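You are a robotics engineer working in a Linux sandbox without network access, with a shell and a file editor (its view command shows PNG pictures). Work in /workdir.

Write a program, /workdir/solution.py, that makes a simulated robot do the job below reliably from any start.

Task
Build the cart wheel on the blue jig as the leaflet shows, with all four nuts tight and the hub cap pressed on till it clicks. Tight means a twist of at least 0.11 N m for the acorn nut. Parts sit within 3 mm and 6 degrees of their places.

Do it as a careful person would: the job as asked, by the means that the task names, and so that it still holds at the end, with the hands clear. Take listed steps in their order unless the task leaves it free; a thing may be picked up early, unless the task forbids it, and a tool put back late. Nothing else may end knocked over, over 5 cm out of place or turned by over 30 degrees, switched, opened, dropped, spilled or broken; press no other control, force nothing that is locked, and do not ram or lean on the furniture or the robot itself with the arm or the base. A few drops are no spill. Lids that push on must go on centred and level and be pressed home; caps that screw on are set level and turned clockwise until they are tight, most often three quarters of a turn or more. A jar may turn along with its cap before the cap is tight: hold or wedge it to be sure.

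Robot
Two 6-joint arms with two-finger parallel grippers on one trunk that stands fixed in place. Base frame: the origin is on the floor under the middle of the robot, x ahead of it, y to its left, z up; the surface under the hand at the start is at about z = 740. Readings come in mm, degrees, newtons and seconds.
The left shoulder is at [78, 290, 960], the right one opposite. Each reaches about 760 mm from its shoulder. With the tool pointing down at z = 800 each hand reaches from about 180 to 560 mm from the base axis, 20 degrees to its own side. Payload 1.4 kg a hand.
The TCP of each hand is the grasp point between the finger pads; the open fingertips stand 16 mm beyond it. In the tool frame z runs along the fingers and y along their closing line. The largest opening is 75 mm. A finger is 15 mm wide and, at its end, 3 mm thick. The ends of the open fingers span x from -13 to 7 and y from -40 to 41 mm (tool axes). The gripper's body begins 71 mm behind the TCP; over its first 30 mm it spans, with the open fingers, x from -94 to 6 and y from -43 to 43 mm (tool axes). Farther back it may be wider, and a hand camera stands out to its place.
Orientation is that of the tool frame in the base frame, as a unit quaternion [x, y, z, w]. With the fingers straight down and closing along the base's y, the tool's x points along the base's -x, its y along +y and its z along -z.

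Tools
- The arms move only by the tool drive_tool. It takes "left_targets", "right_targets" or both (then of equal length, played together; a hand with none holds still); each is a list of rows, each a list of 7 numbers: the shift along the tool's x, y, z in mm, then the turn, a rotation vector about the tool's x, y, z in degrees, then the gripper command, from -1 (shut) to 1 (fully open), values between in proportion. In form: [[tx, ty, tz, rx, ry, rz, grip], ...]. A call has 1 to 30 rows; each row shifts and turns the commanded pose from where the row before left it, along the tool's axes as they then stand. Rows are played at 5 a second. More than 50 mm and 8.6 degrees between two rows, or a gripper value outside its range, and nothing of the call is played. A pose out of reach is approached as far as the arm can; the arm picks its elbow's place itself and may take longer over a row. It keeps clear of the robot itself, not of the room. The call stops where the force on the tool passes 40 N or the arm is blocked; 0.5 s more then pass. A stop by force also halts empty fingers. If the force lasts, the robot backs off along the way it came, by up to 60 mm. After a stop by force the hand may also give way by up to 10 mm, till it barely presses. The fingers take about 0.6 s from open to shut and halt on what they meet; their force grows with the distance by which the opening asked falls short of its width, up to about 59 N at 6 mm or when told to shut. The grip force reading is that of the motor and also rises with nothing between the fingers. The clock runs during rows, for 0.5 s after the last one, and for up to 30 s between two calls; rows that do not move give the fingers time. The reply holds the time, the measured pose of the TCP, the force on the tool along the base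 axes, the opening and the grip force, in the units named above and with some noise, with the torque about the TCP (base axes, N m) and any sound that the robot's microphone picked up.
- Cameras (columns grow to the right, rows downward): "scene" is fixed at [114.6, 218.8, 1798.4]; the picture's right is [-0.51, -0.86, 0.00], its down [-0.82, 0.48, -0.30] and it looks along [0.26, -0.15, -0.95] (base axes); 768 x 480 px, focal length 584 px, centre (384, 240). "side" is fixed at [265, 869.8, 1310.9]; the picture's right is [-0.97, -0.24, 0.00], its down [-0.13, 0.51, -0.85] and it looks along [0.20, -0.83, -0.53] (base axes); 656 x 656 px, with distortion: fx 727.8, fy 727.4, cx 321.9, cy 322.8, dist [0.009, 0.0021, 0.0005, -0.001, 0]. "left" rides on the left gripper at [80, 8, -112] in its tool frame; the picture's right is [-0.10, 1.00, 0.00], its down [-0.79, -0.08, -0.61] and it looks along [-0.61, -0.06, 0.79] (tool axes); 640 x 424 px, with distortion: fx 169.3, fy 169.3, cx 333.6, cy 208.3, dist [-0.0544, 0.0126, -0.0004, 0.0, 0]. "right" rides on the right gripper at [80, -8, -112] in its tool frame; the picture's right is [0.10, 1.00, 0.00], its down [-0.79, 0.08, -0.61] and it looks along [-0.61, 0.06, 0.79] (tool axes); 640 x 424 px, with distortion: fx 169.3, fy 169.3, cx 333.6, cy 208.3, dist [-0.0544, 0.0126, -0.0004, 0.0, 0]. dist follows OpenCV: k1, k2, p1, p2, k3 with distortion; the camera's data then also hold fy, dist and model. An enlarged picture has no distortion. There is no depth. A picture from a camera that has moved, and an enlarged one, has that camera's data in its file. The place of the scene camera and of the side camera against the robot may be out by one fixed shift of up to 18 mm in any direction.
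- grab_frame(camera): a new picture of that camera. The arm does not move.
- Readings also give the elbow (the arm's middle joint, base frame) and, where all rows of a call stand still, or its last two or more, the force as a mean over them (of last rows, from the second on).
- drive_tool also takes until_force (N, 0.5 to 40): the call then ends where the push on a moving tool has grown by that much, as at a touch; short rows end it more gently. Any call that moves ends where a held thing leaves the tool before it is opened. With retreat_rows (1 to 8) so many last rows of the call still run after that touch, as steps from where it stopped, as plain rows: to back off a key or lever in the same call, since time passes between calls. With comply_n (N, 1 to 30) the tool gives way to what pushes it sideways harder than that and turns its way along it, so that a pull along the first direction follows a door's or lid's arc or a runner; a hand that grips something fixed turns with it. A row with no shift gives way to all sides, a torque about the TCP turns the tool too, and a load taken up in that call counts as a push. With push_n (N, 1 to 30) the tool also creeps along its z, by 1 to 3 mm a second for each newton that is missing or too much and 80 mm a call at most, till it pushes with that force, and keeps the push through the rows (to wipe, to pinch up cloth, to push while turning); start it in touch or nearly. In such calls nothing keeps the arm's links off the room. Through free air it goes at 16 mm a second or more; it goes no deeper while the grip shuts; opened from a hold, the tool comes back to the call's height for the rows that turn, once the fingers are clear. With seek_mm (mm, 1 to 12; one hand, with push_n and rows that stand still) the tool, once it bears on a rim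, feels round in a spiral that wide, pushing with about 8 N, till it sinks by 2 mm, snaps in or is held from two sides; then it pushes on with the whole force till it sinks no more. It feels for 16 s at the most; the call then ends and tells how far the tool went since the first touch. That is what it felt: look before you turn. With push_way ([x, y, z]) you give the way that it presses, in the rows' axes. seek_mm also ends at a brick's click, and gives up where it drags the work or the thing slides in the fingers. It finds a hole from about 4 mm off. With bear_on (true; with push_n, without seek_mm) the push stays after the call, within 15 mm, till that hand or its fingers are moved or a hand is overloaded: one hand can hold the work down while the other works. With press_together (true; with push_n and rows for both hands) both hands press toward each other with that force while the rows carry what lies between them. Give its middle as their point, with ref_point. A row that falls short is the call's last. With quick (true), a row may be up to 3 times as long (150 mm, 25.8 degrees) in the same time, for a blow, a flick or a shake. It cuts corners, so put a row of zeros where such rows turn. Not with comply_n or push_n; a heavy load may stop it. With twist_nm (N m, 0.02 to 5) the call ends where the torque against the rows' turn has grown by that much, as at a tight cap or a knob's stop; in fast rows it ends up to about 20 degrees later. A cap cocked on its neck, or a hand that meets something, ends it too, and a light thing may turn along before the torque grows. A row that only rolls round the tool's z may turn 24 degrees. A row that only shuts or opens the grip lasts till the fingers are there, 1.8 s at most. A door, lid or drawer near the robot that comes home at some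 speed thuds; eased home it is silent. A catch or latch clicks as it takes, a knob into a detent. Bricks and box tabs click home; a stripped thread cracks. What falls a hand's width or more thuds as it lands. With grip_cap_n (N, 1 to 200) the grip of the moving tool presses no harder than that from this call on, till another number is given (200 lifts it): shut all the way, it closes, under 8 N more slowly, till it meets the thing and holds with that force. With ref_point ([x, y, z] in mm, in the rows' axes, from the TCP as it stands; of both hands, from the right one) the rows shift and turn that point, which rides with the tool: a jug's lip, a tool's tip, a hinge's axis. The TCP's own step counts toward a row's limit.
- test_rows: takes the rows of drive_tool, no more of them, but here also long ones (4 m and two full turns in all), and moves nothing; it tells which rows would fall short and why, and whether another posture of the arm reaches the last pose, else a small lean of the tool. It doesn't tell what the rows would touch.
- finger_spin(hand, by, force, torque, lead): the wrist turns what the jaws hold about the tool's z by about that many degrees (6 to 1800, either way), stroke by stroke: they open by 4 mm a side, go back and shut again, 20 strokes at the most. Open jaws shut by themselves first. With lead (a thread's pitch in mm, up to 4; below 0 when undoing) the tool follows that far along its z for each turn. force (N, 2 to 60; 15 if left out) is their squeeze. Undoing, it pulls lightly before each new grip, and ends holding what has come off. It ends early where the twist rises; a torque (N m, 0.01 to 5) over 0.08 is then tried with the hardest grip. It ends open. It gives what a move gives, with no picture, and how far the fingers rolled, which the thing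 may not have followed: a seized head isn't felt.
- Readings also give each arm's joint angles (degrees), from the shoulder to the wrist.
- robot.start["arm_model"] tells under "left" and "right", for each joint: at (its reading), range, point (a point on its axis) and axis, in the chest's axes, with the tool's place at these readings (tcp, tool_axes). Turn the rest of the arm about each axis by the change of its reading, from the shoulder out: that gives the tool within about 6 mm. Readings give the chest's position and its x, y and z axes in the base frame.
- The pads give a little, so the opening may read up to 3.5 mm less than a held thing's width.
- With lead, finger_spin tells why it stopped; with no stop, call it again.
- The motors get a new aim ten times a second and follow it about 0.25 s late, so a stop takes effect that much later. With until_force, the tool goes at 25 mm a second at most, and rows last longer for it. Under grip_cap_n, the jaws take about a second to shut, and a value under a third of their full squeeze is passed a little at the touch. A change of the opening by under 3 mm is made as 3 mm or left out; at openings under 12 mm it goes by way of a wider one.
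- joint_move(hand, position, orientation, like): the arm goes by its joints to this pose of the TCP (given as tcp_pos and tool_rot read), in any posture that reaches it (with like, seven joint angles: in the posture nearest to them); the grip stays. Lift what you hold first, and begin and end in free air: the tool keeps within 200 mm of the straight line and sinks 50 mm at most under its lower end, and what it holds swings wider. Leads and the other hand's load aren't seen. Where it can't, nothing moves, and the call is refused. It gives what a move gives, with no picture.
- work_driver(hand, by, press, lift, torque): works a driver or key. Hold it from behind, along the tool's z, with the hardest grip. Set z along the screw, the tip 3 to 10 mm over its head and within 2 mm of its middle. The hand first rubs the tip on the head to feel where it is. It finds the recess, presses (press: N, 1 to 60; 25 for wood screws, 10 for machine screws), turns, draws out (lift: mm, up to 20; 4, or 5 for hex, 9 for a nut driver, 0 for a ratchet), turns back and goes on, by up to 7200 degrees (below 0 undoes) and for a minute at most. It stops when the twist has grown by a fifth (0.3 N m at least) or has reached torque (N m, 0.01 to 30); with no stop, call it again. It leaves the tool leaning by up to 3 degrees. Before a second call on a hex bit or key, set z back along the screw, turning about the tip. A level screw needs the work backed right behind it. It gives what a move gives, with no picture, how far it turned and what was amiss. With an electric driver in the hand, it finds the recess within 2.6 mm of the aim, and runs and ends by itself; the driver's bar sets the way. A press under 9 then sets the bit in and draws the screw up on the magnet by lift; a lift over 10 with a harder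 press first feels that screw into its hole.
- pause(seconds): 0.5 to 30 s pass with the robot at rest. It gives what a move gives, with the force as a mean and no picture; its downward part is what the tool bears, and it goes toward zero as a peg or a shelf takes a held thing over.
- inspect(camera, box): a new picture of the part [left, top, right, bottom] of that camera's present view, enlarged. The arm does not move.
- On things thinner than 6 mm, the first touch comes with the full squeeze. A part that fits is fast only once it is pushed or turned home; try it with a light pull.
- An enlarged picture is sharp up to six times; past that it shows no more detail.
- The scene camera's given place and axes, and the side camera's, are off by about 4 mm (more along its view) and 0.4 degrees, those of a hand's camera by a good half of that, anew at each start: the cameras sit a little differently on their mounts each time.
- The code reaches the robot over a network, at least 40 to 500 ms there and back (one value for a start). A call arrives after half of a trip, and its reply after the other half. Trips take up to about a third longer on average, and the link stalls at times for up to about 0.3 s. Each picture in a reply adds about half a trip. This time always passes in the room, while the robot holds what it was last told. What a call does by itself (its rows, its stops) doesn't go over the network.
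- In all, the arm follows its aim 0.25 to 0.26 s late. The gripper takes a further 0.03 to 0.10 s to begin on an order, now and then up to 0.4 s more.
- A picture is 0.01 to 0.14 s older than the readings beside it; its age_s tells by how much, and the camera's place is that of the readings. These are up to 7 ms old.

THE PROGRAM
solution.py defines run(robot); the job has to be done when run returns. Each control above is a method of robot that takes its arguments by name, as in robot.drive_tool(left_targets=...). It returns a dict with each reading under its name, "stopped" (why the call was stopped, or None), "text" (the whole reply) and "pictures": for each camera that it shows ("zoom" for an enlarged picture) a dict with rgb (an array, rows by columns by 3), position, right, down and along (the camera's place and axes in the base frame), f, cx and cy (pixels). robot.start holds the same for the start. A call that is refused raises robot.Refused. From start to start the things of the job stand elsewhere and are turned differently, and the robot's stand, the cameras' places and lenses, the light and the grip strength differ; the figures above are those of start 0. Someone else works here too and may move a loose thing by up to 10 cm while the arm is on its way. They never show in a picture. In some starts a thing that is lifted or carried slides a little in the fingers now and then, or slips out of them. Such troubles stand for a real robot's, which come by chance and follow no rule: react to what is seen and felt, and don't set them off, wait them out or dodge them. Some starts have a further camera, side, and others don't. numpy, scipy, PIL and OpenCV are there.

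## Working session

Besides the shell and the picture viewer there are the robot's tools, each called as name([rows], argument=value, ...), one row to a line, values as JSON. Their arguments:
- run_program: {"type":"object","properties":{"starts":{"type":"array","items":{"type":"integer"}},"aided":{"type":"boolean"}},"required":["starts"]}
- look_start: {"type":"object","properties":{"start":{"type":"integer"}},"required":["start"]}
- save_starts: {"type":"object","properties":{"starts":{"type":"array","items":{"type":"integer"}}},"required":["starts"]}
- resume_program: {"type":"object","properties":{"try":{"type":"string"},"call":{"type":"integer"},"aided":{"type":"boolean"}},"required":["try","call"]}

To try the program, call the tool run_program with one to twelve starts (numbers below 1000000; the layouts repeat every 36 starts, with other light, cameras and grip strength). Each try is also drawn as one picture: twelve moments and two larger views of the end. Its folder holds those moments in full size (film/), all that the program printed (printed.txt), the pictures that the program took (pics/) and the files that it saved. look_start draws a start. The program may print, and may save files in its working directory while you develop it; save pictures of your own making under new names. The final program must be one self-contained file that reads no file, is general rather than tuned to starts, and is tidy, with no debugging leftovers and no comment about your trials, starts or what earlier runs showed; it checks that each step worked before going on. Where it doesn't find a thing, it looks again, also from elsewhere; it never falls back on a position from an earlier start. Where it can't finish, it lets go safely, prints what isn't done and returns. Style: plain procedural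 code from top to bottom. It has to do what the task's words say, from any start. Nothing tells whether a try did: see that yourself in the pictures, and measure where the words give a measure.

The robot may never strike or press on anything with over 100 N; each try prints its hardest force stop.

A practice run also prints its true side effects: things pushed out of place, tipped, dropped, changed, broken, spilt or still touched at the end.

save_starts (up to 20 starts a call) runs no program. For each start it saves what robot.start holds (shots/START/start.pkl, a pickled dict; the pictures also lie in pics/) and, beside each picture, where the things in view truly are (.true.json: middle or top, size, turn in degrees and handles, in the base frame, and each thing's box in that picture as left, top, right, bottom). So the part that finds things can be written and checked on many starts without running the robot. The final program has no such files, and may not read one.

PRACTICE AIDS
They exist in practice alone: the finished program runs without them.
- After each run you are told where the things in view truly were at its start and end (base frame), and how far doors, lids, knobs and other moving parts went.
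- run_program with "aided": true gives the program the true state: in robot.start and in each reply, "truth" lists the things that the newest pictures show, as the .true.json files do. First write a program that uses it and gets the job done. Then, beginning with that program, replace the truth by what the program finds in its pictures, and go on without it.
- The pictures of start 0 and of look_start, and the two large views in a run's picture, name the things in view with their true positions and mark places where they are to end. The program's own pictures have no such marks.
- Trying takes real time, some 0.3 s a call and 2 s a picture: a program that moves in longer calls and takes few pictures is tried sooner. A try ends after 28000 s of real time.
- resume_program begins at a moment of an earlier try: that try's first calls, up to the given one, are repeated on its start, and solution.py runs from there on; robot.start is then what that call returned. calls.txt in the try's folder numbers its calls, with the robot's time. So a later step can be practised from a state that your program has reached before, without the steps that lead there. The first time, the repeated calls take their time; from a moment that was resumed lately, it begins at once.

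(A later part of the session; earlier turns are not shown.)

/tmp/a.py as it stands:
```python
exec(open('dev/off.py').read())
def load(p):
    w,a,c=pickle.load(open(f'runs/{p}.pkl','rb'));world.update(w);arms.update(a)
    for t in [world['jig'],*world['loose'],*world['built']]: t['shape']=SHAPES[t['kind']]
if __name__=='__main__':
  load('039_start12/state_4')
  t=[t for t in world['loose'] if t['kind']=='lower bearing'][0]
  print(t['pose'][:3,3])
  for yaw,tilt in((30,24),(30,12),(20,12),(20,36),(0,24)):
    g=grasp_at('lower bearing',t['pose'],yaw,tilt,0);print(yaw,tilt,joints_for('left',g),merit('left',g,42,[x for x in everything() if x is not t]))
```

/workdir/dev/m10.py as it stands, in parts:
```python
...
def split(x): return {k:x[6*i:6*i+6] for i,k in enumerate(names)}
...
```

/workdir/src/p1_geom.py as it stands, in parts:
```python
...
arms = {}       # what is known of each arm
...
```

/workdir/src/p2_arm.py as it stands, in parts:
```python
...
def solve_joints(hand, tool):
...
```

View /workdir/v/a.png

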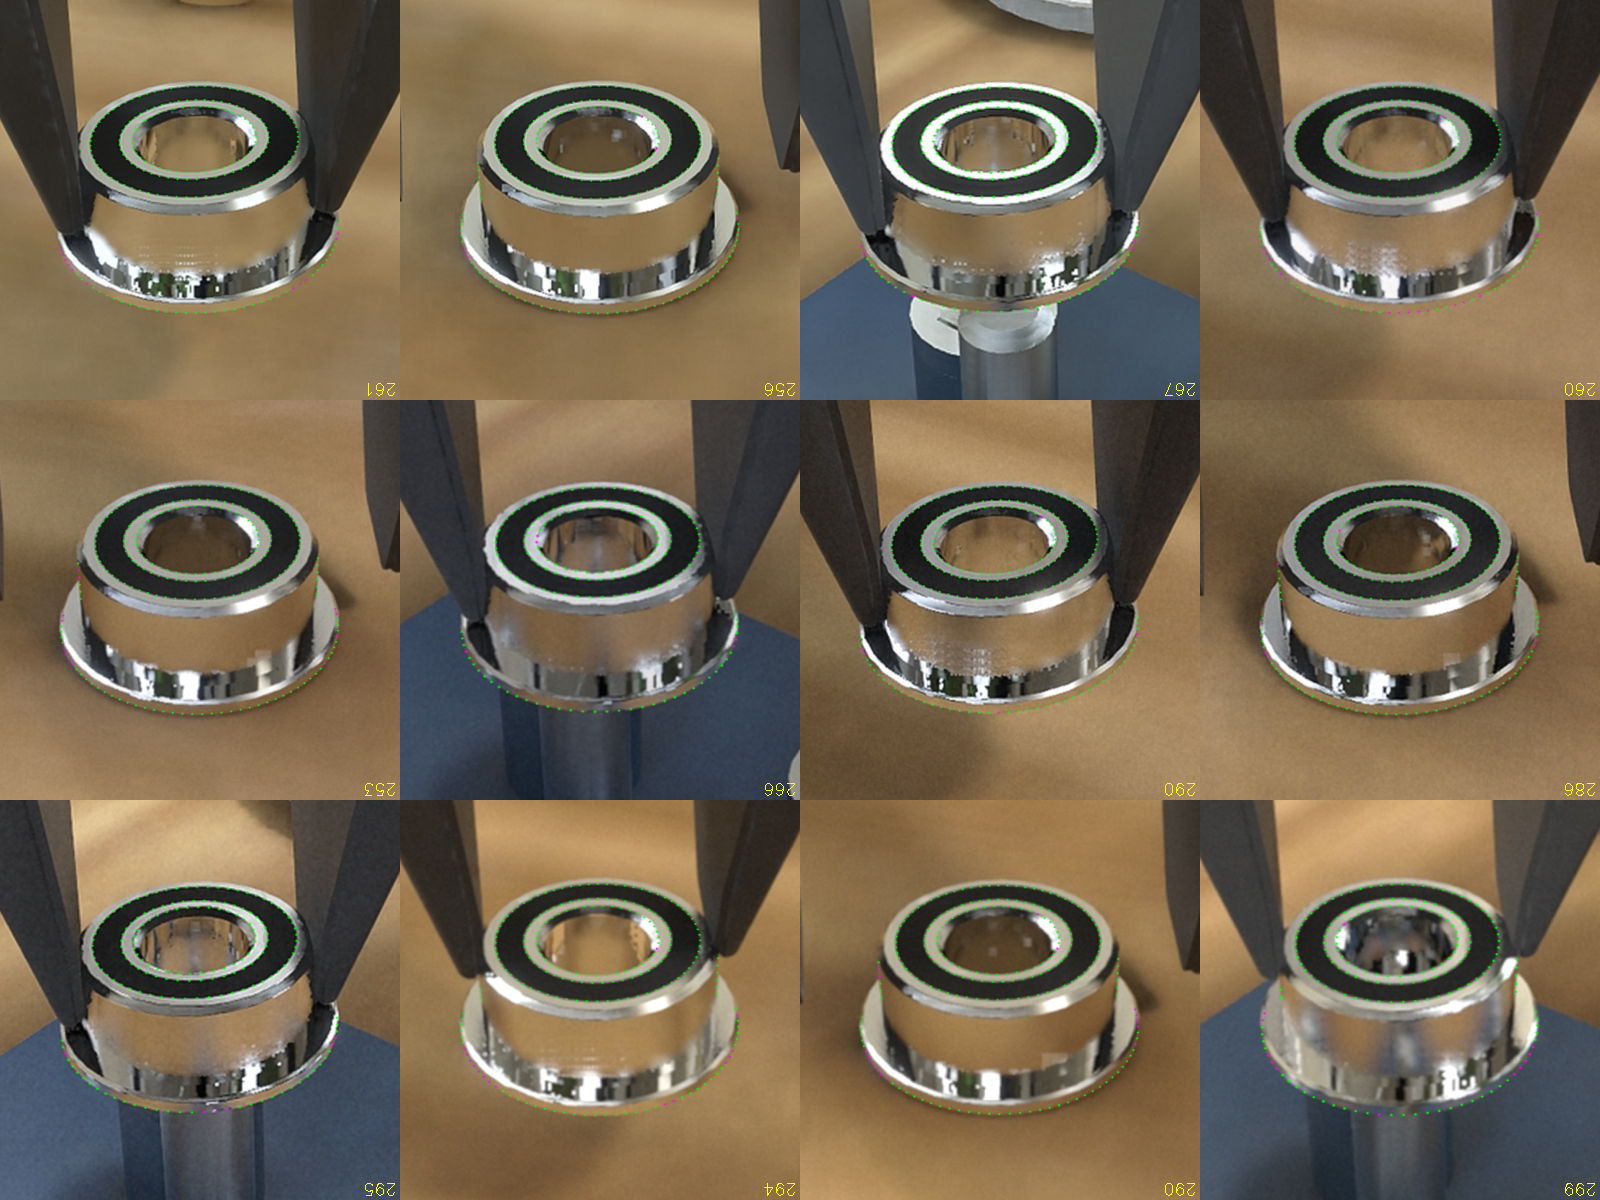

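```bash
cd /workdir && grep -av ">> *$" runs/040_start2/log.txt | grep -a -v "^\[[0-9]*|[0-9]*s\] *>> \(right\|test\|all\)" | tail -40 | cut -c1-250; cat > /tmp/f.py <<'E'
exec(open('/tmp/a.py').read().split("if __name__")[0]);load('039_start2/state_0')
B=pickle.load(open('runs/040_start2/body.pkl','rb'));import collections,re
print(collections.Counter(re.sub(r'[\d.]+','#',t) for _,t in B))
rows=[]
for p,t in B:
    cam=(p@arms['right']['mount'])[:3,3];q=solve_joints('right',p)
    rows.append((('body' in t)*1+('posture' in t)*2,*cam,*p[:3,3],*q))
R=np.array(rows);np.set_printoptions(precision=0,threshold=9999)
print(R[R[:,0]>0]);print(R[R[:,0]==0][np.argsort(R[R[:,0]==0][:,1])][:14])
E
python /tmp/f.py
```

```text
left_grip_width: 75.0
left_grasp_force: 0.0
left_joint angles: [-15.8, 6.7, 0.0, 108.8, 57.0, 87.6, -15.6]
left_elbow: [109.1, 314.0, 1222.0]
right_tcp_pos: [227.2, -257.4, 893.4]
right_tool_rot: [-0.247, 0.961, 0.037, 0.121]
right_wrist_force: [3.0, -0.8, 1.7]
right_moment: [-0.02, 0.05, 0.02]
right_grip_width: 75.0
right_grasp_force: 0.1
right_joint angles: [13.7, -24.1, 0.0, 142.5, 47.7, 85.6, -14.5]
right_elbow: [-25.0, -320.9, 1201.0]
right hand out of reach, approached as far as the arm can: row 8 (row 8: the arm would meet the robot's body; short by 28.0 mm and 5.0 degrees)
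right joints allow a turn about the tool's z of: [0.0, -110.0]
chest position: [-0.2, 0.1, 960.0]
chest axes: [[1.0, 0.0, 0.0], [0.0, 1.0, 0.0], [0.0, 0.0, 1.0]]
[4|93s] after [ 24.86  -9.79  23.16 -15.71   1.48   5.33]
[5|94s] time: 94.2
left_tcp_pos: [335.2, 382.9, 926.8]
left_tool_rot: [0.0, 0.998, -0.002, 0.069]
left_wrist_force: [-0.5, 0.2, -0.9]
left_moment: [0.02, 0.07, 0.06]
left_grip_width: 75.0
left_grasp_force: 0.1
left_joint angles: [-15.8, 6.7, 0.0, 108.8, 57.0, 87.6, -15.6]
left_elbow: [109.1, 314.0, 1222.0]
right_tcp_pos: [374.2, -449.1, 952.0]
right_tool_rot: [0.184, 0.971, -0.038, 0.146]
right_wrist_force: [-0.4, 0.4, -0.6]
right_moment: [0.02, 0.01, 0.04]
right_grip_width: 75.0
right_grasp_force: 0.0
right_joint angles: [-24.9, 10.3, 0.0, 99.2, 53.2, 90.1, -3.5]
right_elbow: [121.2, -328.1, 1220.0]
chest position: [-0.2, 0.1, 960.0]
chest axes: [[1.0, 0.0, 0.0], [0.0, 1.0, 0.0], [0.0, 0.0, 1.0]]
[5|94s] joint_move [-0.09  0.05  0.01 -0.07  0.09 -0.1 ]
[6|98s] then [ 0.5   1.13 -0.98  0.6   0.78  0.64]
[7|103s] then [-0.51  0.86  0.86 -0.94 -0.81 -0.42]
[8|107s] then [ 0.48  1.4  -1.35  0.64  0.94  0.7 ]
Counter({'every row is in reach': 220, "right hand would fall short: row # (row #: the arm would meet the robot's body; short by # mm and # degrees; no clear posture reaches the last pose from here; it does with the tool turned by [-#, #, -#] degrees about the base axes)": 5, "right hand would fall short: row # (row #: the arm would meet the robot's body; short by # mm and # degrees; no clear posture reaches the last pose from here; it does with the tool turned by [#, #, #] degrees about the base axes)": 3, "right hand would fall short: row # (row #: the arm would meet the robot's body; short by # mm and # degrees; no clear posture reaches the last pose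 from here; it does with the tool turned by [-#, #, #] degrees about the base axes)": 2, "right hand would fall short: row # (row #: the arm would meet the robot's body; short by # mm and # degrees; no clear posture reaches the last pose from here)": 1, "right hand would fall short: row #, # (row #: the arm would meet the robot's body; short by # mm and # degrees; another posture of the arm reaches the last pose)": 1, "right hand would fall short: row # (row #: the arm would meet the robot's body; short by # mm and # degrees; no clear posture reaches the last pose from here; it does with the tool turned by [#, #, -#] degrees about the base axes)": 1})
[[   3.  126.  -12.  792.  249.   25.  765.   70.   29.  129.   -4.  124.   50.]
 [   3.  170.  -55.  790.  258.   39.  764.   64.   28.  136.  -25.  104.   16.]
 [   3.  139. -246.  887.  250. -180.  863.   36.  -36.  165.    9.   96.    7.]
 [   3.  164.   18.  846.  249.  -44.  768.   55.   28.  121.   33.  107.   97.]
 [   3.  142. -239.  820.  256. -236.  755.   21.    6.  163.  -12.  100.   23.]
 [   3.  154. -151.  858.  252. -224.  813.   37.   -5.  153.   25.  123.   76.]
 [   3.  160. -257.  858.  270. -266.  787.   11.   -2.  157.    5.   97.   20.]
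 [   3.  166.   28.  843.  284.   54.  794.   63.   33.  108.   19.  116.   51.]
 [   3.  142. -351.  837.  242. -413.  778.  -31.   -3.  164.   -8.   93.    5.]
 [   3.  169. -229.  826.  281. -206.  762.   25.    9.  156.   -9.   98.   17.]
 [   3.  161.   14.  802.  280.  -19.  758.   61.   34.  118.   23.  124.   79.]
 [   3.  151. -136.  809.  265. -192.  774.   45.    9.  154.    5.  127.   71.]
 [   3.  179.   -6.  852.  269.   76.  802.   64.   30.  113.    8.  104.   23.]]
[[   0.  125.  -60.  902.  252.  -55.  869.   64.    3.  131.   28.  126.   61.]
 [   0.  150. -437.  880.  260. -472.  818.  -43.   -1.  147.   10.   81.  -19.]
 [   0.  151. -383.  913.  272. -394.  864.  -28.  -22.  152.   19.   81.  -15.]
 [   0.  152. -229.  924.  257. -224.  845.   22.  -11.  146.   30.   97.   24.]
 [   0.  157. -347.  904.  284. -370.  883.  -19.  -37.  161.   12.   87.   -3.]
 [   0.  159. -463.  804.  264. -390.  773.  -42.    7.  158.    0.   52.  -68.]
 [   0.  160. -133.  891.  253. -132.  798.   38.   13.  135.   26.   96.   43.]
 [   0.  161. -388.  924.  278. -351.  878.  -21.  -26.  151.   26.   72.  -29.]
 [   0.  161.  -72.  869.  268. -143.  842.   54.    8.  134.   41.  132.   94.]
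 [   0.  161. -502.  923.  251. -416.  879.  -46.   -9.  138.   48.   56.  -84.]
 [   0.  162.  -26.  872.  278.  -76.  837.   59.   16.  124.   38.  129.   85.]
 [   0.  162. -209.  916.  252. -131.  862.   42.  -14.  147.   17.   93.    5.]
 [   0.  167.  -17.  887.  274.   15.  818.   58.   26.  111.   27.  106.   44.]
 [   0.  168.  -45.  926.  273.  -31.  848.   53.   18.  114.   37.  104.   49.]]
```

```bash
cd /workdir && ls && wc -l src/*.py && cat build.sh st lg && cat src/p1_geom.py src/p2_arm.py
```

```text
__pycache__
build.sh
dev
lg
pics
runs
sheet.py
shots
solution.py
src
st
start0
v
   43 src/dbg.py
   92 src/p1_geom.py
  271 src/p2_arm.py
  257 src/p3_vision.py
  147 src/p4_shapes.py
  169 src/p5_setup.py
  191 src/p6_survey.py
  233 src/p7_pick.py
  359 src/p8_place.py
 1762 total
#!/bin/bash
# build.sh [experiment.py]
cd /workdir; cat src/p[0-9]*.py src/dbg.py "$@" > solution.py; python -m py_compile solution.py
#!/bin/bash
# st UPTO [run/state] : builds the stepwise program; prints the call to resume from
cd /workdir; (echo "UPTO=$1; FROM='$2'"; cat dev/steps.py) > /tmp/e.py; ./build.sh /tmp/e.py
[ -n "$2" ] && python -c "import pickle;print('call',pickle.load(open('runs/$2.pkl','rb'))[2])"; true
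#!/bin/bash
# lg [run] : log of the newest (or given) run, squeezed
r=${1:-$(ls -t /workdir/runs | head -1)}; cat /workdir/runs/$r/log.txt | sed 's/  */ /g; s/\[ /[/g; s/ \]/]/g; s/np.float64//g; s/np.int64//g' | cut -c1-${W:-260}; tail -n 6 /workdir/runs/$r/printed.txt
"""Builds the cart wheel on the blue jig. Lengths are in mm, angles in degrees, forces in N."""
import itertools

import cv2
import numpy as np
from numpy.linalg import inv, norm
from scipy.linalg import block_diag
from scipy.spatial import ConvexHull
from scipy.spatial.transform import Rotation

cv2.setNumThreads(1)

TABLE = 740.0
SIDE = {'left': 1, 'right': -1}
OTHER = {'left': 'right', 'right': 'left'}
RAD = np.pi / 180

world = {}      # the robot, the jig, the loose parts and the parts that are built in
arms = {}       # what is known of each arm


class Trouble(Exception):
    """A step that cannot be finished."""


# ---------------------------------------------------------------- geometry

def rx(a):
    c, s = np.cos(a * RAD), np.sin(a * RAD)
    return np.array([[1, 0, 0], [0, c, -s], [0, s, c]])


def ry(a):
    c, s = np.cos(a * RAD), np.sin(a * RAD)
    return np.array([[c, 0, s], [0, 1, 0], [-s, 0, c]])


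def rz(a):
    c, s = np.cos(a * RAD), np.sin(a * RAD)
    return np.array([[c, -s, 0], [s, c, 0], [0, 0, 1]])


def pose(rot=None, at=(0, 0, 0)):
    out = np.eye(4)
    out[:3, 3] = at
    if rot is not None:
        out[:3, :3] = rot
    return out


def shift(x=0.0, y=0.0, z=0.0):
    return pose(at=(x, y, z))


def apply(frame, points):
    return np.asarray(points, float) @ frame[:3, :3].T + frame[:3, 3]


def twist(six):
    return pose(Rotation.from_rotvec(six[3:], degrees=True).as_matrix(), six[:3])


def untwist(frame):
    return np.r_[frame[:3, 3], Rotation.from_matrix(frame[:3, :3]).as_rotvec(degrees=True)]


def unit(v):
    return v / (norm(v, axis=-1, keepdims=True) + 1e-12)


def wrap(angle, period=360.0):
    return (angle + period / 2) % period - period / 2


def yaw_of(frame):
    """Turn about the vertical, for upright parts and for hands whose closing line is level."""
    return np.arctan2(-frame[0, 1], frame[1, 1]) / RAD


def lean_of(frame):
    return np.arccos(np.clip(frame[2, 2], -1, 1)) / RAD


def pointing(yaw, tilt):
    """Fingers down, their tips leaning by tilt towards the heading yaw."""
    return rz(yaw) @ ry(180 - tilt)


def blend(a, b, share):
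    step = untwist(inv(a) @ b)
    return a @ twist(step * share)


# ---------------------------------------------------------------- the arms

LOWEST = np.array([-140, -80, 26, -83, 8, -110.0])
HIGHEST = np.array([165, 112, 168, 83, 172, 110.0])
FRICTION = np.array([0.5, 1.7, 0.9, 0.9, 0.7, 0.75])        # how far each joint trails its aim
SCATTER = np.array([0.1, 0.22, 0.3, 0.2, 0.16, 0.2])        # how well each joint makes a small step
STIFFNESS = np.array([80, 80, 80, 10, 10, 10.0]) * RAD      # N m for each degree
ERROR_SIZES = np.r_[30, 30, 6, 0.02, 0.02, 4, [3] * 6, [3] * 6, [0.2] * 6, [1.0] * 6]
MIDDLE = np.array([30, 45, 70, 40, 90, 0.0])


def links(hand, q):
    """The frames of the six joints and of the tool, as the motors read them."""
    s = SIDE[hand]
    steps = [pose(rz(-s * q[0]), (60, 300 * s, 960)), pose(ry(q[1]), (20, 0, 0)), pose(ry(q[2]), (0, 0, 264)),
             pose(ry(q[3]), (-60, 0, 245)), pose(rx(-s * (q[4] - 90)), (0, 0, 74)), pose(rz(-s * q[5])),
             shift(44, 0, 166.3)]
    return list(itertools.accumulate(steps, np.matmul))


def jacobian(hand, q, point):
    """Shift of the point and turn of the tool for one degree of each joint."""
    f, s = links(hand, q), SIDE[hand]
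    axes = np.array([-s * f[0][:3, 2], f[1][:3, 1], f[2][:3, 1], f[3][:3, 1], -s * f[4][:3, 0], -s * f[5][:3, 2]])
    levers = point - np.array([frame[:3, 3] for frame in f[:6]])
    return np.vstack([np.cross(axes, levers).T * RAD, axes.T])


def solve_joints(hand, tool):
    s, rot = SIDE[hand], tool[:3, :3]
    wrist = tool[:3, 3] - rot @ [44, 0, 166.3] - [60, 300 * s, 960]
    swing = np.arctan2(wrist[1], wrist[0]) / RAD
    rot = rz(-swing) @ rot
    pitch, side = np.arctan2(rot[0, 2], rot[2, 2]) / RAD % 360, -np.arcsin(rot[1, 2]) / RAD
    rot = rx(-side) @ ry(-pitch) @ rot
    out, up = norm(wrist[:2]) - 20 - 74 * np.sin(pitch * RAD), wrist[2] - 74 * np.cos(pitch * RAD)
    upper, fore = 264, np.hypot(60, 245)
    bend = np.arccos(np.clip((out ** 2 + up ** 2 - upper ** 2 - fore ** 2) / (2 * upper * fore), -1, 1))
    shoulder = (np.arctan2(out, up) - np.arctan2(fore * np.sin(bend), upper + fore * np.cos(bend))) / RAD
    elbow = (bend + np.arctan2(60, 245)) / RAD
    roll = np.arctan2(rot[1, 0], rot[0, 0]) / RAD
    return np.array([-s * swing, shoulder, elbow, pitch - shoulder - elbow, 90 - s * side, -s * roll])


def error_terms(hand, q, play):
    """The arm's errors: of its foot, of its joints (zero, play, scale) and of its hand."""
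    e = arms[hand]['errors']
    return twist(e[:6]), e[6:12] - e[18:24] * play + e[24:] * (q - MIDDLE) / 100, twist(e[12:18])


def model_pose(hand, q, play):
    foot, joints, palm = error_terms(hand, q, play)
    return foot @ links(hand, q + joints)[-1] @ palm


def hand_pose(hand):
    """Where the fingers truly are, as far as known."""
    arm = arms[hand]
    return arm['patch'] @ model_pose(hand, arm['q'], arm['play'])


def joints_for(hand, target):
    arm = arms[hand]
    foot, _, palm = error_terms(hand, MIDDLE, 0)
    q = solve_joints(hand, inv(arm['patch'] @ foot) @ target @ inv(palm))
    return q - error_terms(hand, q, arm['play'])[1]


def joint_room(hand, target):
    q = joints_for(hand, target)
    return min((q - LOWEST).min(), (HIGHEST - q).min())


def fit_errors(hand):
    """Fits the arm's errors to all poses that its camera has measured against the jig."""
    arm = arms[hand]
    spread = np.array([0.4, 0.4, 0.4, 0.12, 0.12, 0.12])
    for _ in range(4):
        normal, right = np.diag(ERROR_SIZES ** -2.0), -arm['errors'] / ERROR_SIZES ** 2
        for q, play, seen in arm['sightings']:
            foot, joints, _ = error_terms(hand, q, play)
            here = model_pose(hand, q, play)
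            miss = untwist(inv(here) @ world['jig']['pose'] @ seen) / spread
            local = np.kron(np.eye(2), here[:3, :3].T)
            by_foot = np.eye(6)
            by_foot[:3, 3:] = np.cross(np.eye(3), here[:3, 3] - foot[:3, 3]).T * RAD
            by_joint = (local @ np.kron(np.eye(2), foot[:3, :3])
                        @ jacobian(hand, q + joints, apply(inv(foot), here[:3, 3])))
            rows = np.hstack([local @ by_foot, by_joint, np.eye(6), -by_joint * play, by_joint * (q - MIDDLE) / 100])
            rows /= spread[:, None]
            weight = 1 / (1 + miss @ miss / 30)
            normal += weight * rows.T @ rows
            right += weight * rows.T @ miss
        arm['errors'] = arm['errors'] + np.linalg.solve(normal, right)


def read_tool(reply, hand):
    return pose(Rotation.from_quat(reply[hand + '_tool_rot']).as_matrix(), reply[hand + '_tcp_pos'])


def read_joints(reply, hand):
    """The joint readings, with their rounding made good from the tool's pose."""
    q, tool = np.array(reply[hand + '_joint angles'])[[0, 1, 3, 4, 5, 6]], read_tool(reply, hand)
    here = links(hand, q)[-1]
    rows = jacobian(hand, q, here[:3, 3])
    miss = np.r_[tool[:3, 3] - here[:3, 3], untwist(tool @ inv(here))[3:]]
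    return q + np.linalg.solve(rows.T @ rows + np.eye(6), rows.T @ miss)


def take_readings(reply):
    for hand, arm in arms.items():
        q = read_joints(reply, hand)
        arm['play'], arm['q'] = np.clip(arm['play'] + (q - arm['q']) / 0.17, -1, 1), q
        arm['width'] = reply[hand + '_grip_width']
        arm['force'] = np.array(reply[hand + '_wrist_force'])
        arm['moment'] = np.array(reply[hand + '_moment'])


def rows_between(a, b, opening):
    step = untwist(inv(a) @ b)
    n = int(max(norm(step[:3]) / 48, norm(step[3:]) / 8.3)) + 1
    stops = [blend(a, b, i / n) for i in range(n + 1)]
    return [[*map(float, untwist(inv(p) @ r)), float(opening / 37.5 - 1)] for p, r in zip(stops, stops[1:])]


def send(hand, aims, opening=None, **options):
    """Plays joint aims, one a row. The opening is one value or one for each aim."""
    arm = arms[hand]
    openings = np.broadcast_to(arm['opening'] if opening is None else opening, len(aims))
    tools = [links(hand, q)[-1] for q in [arm['aim'], *aims]]
    rows = [row for a, b, o in zip(tools, tools[1:], openings) for row in rows_between(a, b, o)]
    arm['aim'], arm['opening'] = aims[-1], openings[-1]
    for first in range(0, len(rows), 30):
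        reply = world['robot'].drive_tool(**{hand + '_targets': rows[first:first + 30]}, **options)
        take_readings(reply)
        world['heard'] += [line for line in reply['text'].splitlines() if line.startswith('heard')]
        if reply['stopped']:
            arm['aim'], arm['side'] = arm['q'], np.zeros(6)
            if arm['held'] and 'left the tool' in reply['stopped']:
                raise Trouble('slipped')
            break
    return reply


def bend(hand, point, force, q=None):
    """How far the aims must lie beyond the joints for a point of the hand to press with that force."""
    return jacobian(hand, arms[hand]['q'] if q is None else q, point)[:3].T @ force / RAD / 1000 / STIFFNESS


def burden(hand):
    """How far the aims must lead to carry what the hand holds."""
    held = arms[hand]['held']
    return bend(hand, place_of(held)[:3, 3], [0, 0, WEIGHTS.get(held['kind'], 0)]) if held else np.zeros(6)


def trail(hand, side):
    """How far the aims must lead for the joints to move to these sides."""
    back, forth = arms[hand]['lead']
    return (forth + back) / 2 + side * (forth - back) / 2 + burden(hand)


def learn_trail(hand, slid, rate):
    """Joints that have just slid to rest show how far they trail."""
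    arm = arms[hand]
    behind = arm['aim'] - arm['q'] - burden(hand)
    for j in np.flatnonzero(slid):
        way, side = int(arm['side'][j] > 0), arm['side'][j]
        found = np.clip(behind[j], side * FRICTION[j] - 2.5, side * FRICTION[j] + 2.5)
        arm['lead'][[way, 1 - way], j] += rate * (found - arm['lead'][way, j]) * np.array([1, 0.4])


def follow(hand, path, opening=None, extra=0.0, free=True, **options):
    """Takes the joints along a path, their aims leading by what friction takes, plus extra."""
    arm = arms[hand]
    aims, turned_at, run = [], arm['q'].copy(), np.zeros(6)
    for q, more in zip(path, np.broadcast_to(extra, (len(path), 6))):
        going = abs(q - turned_at) > 0.12
        side = np.where(going, np.sign(q - turned_at), arm['side'])
        run = run * (side == arm['side']) + going * abs(q - turned_at)
        arm['side'], turned_at = side, np.where(going, q, turned_at)
        aims.append(q + trail(hand, arm['side']) + more)
    reply = send(hand, aims, opening, **options)
    if free:
        learn_trail(hand, run > 0.7, 0.4)
    return reply


def eased(n):
    return (1 - np.cos(np.arange(1, n + 1) * np.pi / n)) / 2


def line_to(hand, start, end, pace):
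    """Joint path of a straight, eased move; pace is the mean step of a row."""
    step = untwist(inv(start) @ end)
    n = int(max(norm(step[:3]) / pace, norm(step[3:]) / min(5, pace / 3))) + 2
    path = [joints_for(hand, blend(start, end, share)) for share in eased(n)]
    return [np.clip(q, LOWEST - [0, 0, 8, 3, 3, 4], HIGHEST + 3) for q in path]


def move(hand, *targets, pace=25, opening=None, free=True):
    stops = [hand_pose(hand), *targets]
    path = [q for a, b in zip(stops, stops[1:]) for q in line_to(hand, a, b, pace)]
    return follow(hand, path + path[-1:], opening, free=free)


def miss_of(hand, target, point):
    """Shift of a point of the hand, and turn, that would bring the hand to the target."""
    here = hand_pose(hand)
    return np.r_[apply(target, point) - apply(here, point), untwist(target @ inv(here))[3:]]


def nudge(hand, miss, point, allowed):
    """One small correction, by those joints that promise to leave the least of the miss."""
    arm = arms[hand]
    rows = jacobian(hand, arm['q'], apply(hand_pose(hand), point)) / allowed[:, None]
    miss = miss / allowed
    best = (np.inf,)
    for chosen in itertools.product((False, True), repeat=6):
        chosen = np.array(chosen)
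        if chosen.any():
            part = rows[:, chosen]
            step = np.linalg.solve(part.T @ part + 0.01 * np.eye(chosen.sum()), part.T @ miss)
            cost = norm(miss - part @ step) ** 2 + 0.5 * norm(part * SCATTER[chosen]) ** 2
            if cost < best[0]:
                best = (cost, chosen, step)
    _, chosen, step = best
    before, goal = arm['q'], arm['q'].copy()
    goal[chosen] += step
    arm['side'][chosen] = np.sign(step)
    aim = goal + trail(hand, arm['side'] * chosen)
    send(hand, [aim, aim])
    arm['asked'] = goal - before  #D
    learn_trail(hand, chosen & ((abs(arm['q'] - before) > 0.22) | (abs(goal - before) > 0.45)), 0.4)


def settle(hand, target, point=(0, 0, 0), allowed=(1, 1, 1, 1.5, 1.5, 1.5), tries=6):
    """Corrects the hand's pose until each part of its miss is about within what is allowed."""
    allowed = np.array(allowed, float)
    for _ in range(tries):
        miss = miss_of(hand, target, point)
        if norm(miss / allowed) < 1.3:
            return True
        nudge(hand, miss, point, allowed)
    return norm(miss_of(hand, target, point) / allowed) < 1.3


def set_fingers(hand, opening, rows=3, **options):
    return send(hand, [arms[hand]['aim']] * rows, opening, **options)


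def relax(hand, opening=None):
    """Takes the strain out of the joints, and then sets the fingers."""
    arm = arms[hand]
    arm['side'] = np.zeros(6)
    rest = arm['q'] + trail(hand, arm['side'])
    send(hand, [rest] * 5, [arm['opening']] * 2 + [arm['opening'] if opening is None else opening] * 3)


def shoulder_way(hand, point):
    """The point's shift for each mm that the shoulder alone lowers it, and the joints' turn for that."""
    column = jacobian(hand, arms[hand]['q'], point)[:3, 1]
    return column / -column[2], np.eye(6)[1] / -column[2]


def sink(hand, point, depth):
    """Lowers the point by the shoulder alone, the other joints resting."""
    arm = arms[hand]
    arm['side'] = np.eye(6)[1]
    first, step = arm['q'] + trail(hand, arm['side']), shoulder_way(hand, point)[1] * depth
    send(hand, [first + step * share for share in (0, 0.25, 0.5, 0.75, 1, 1)])
```

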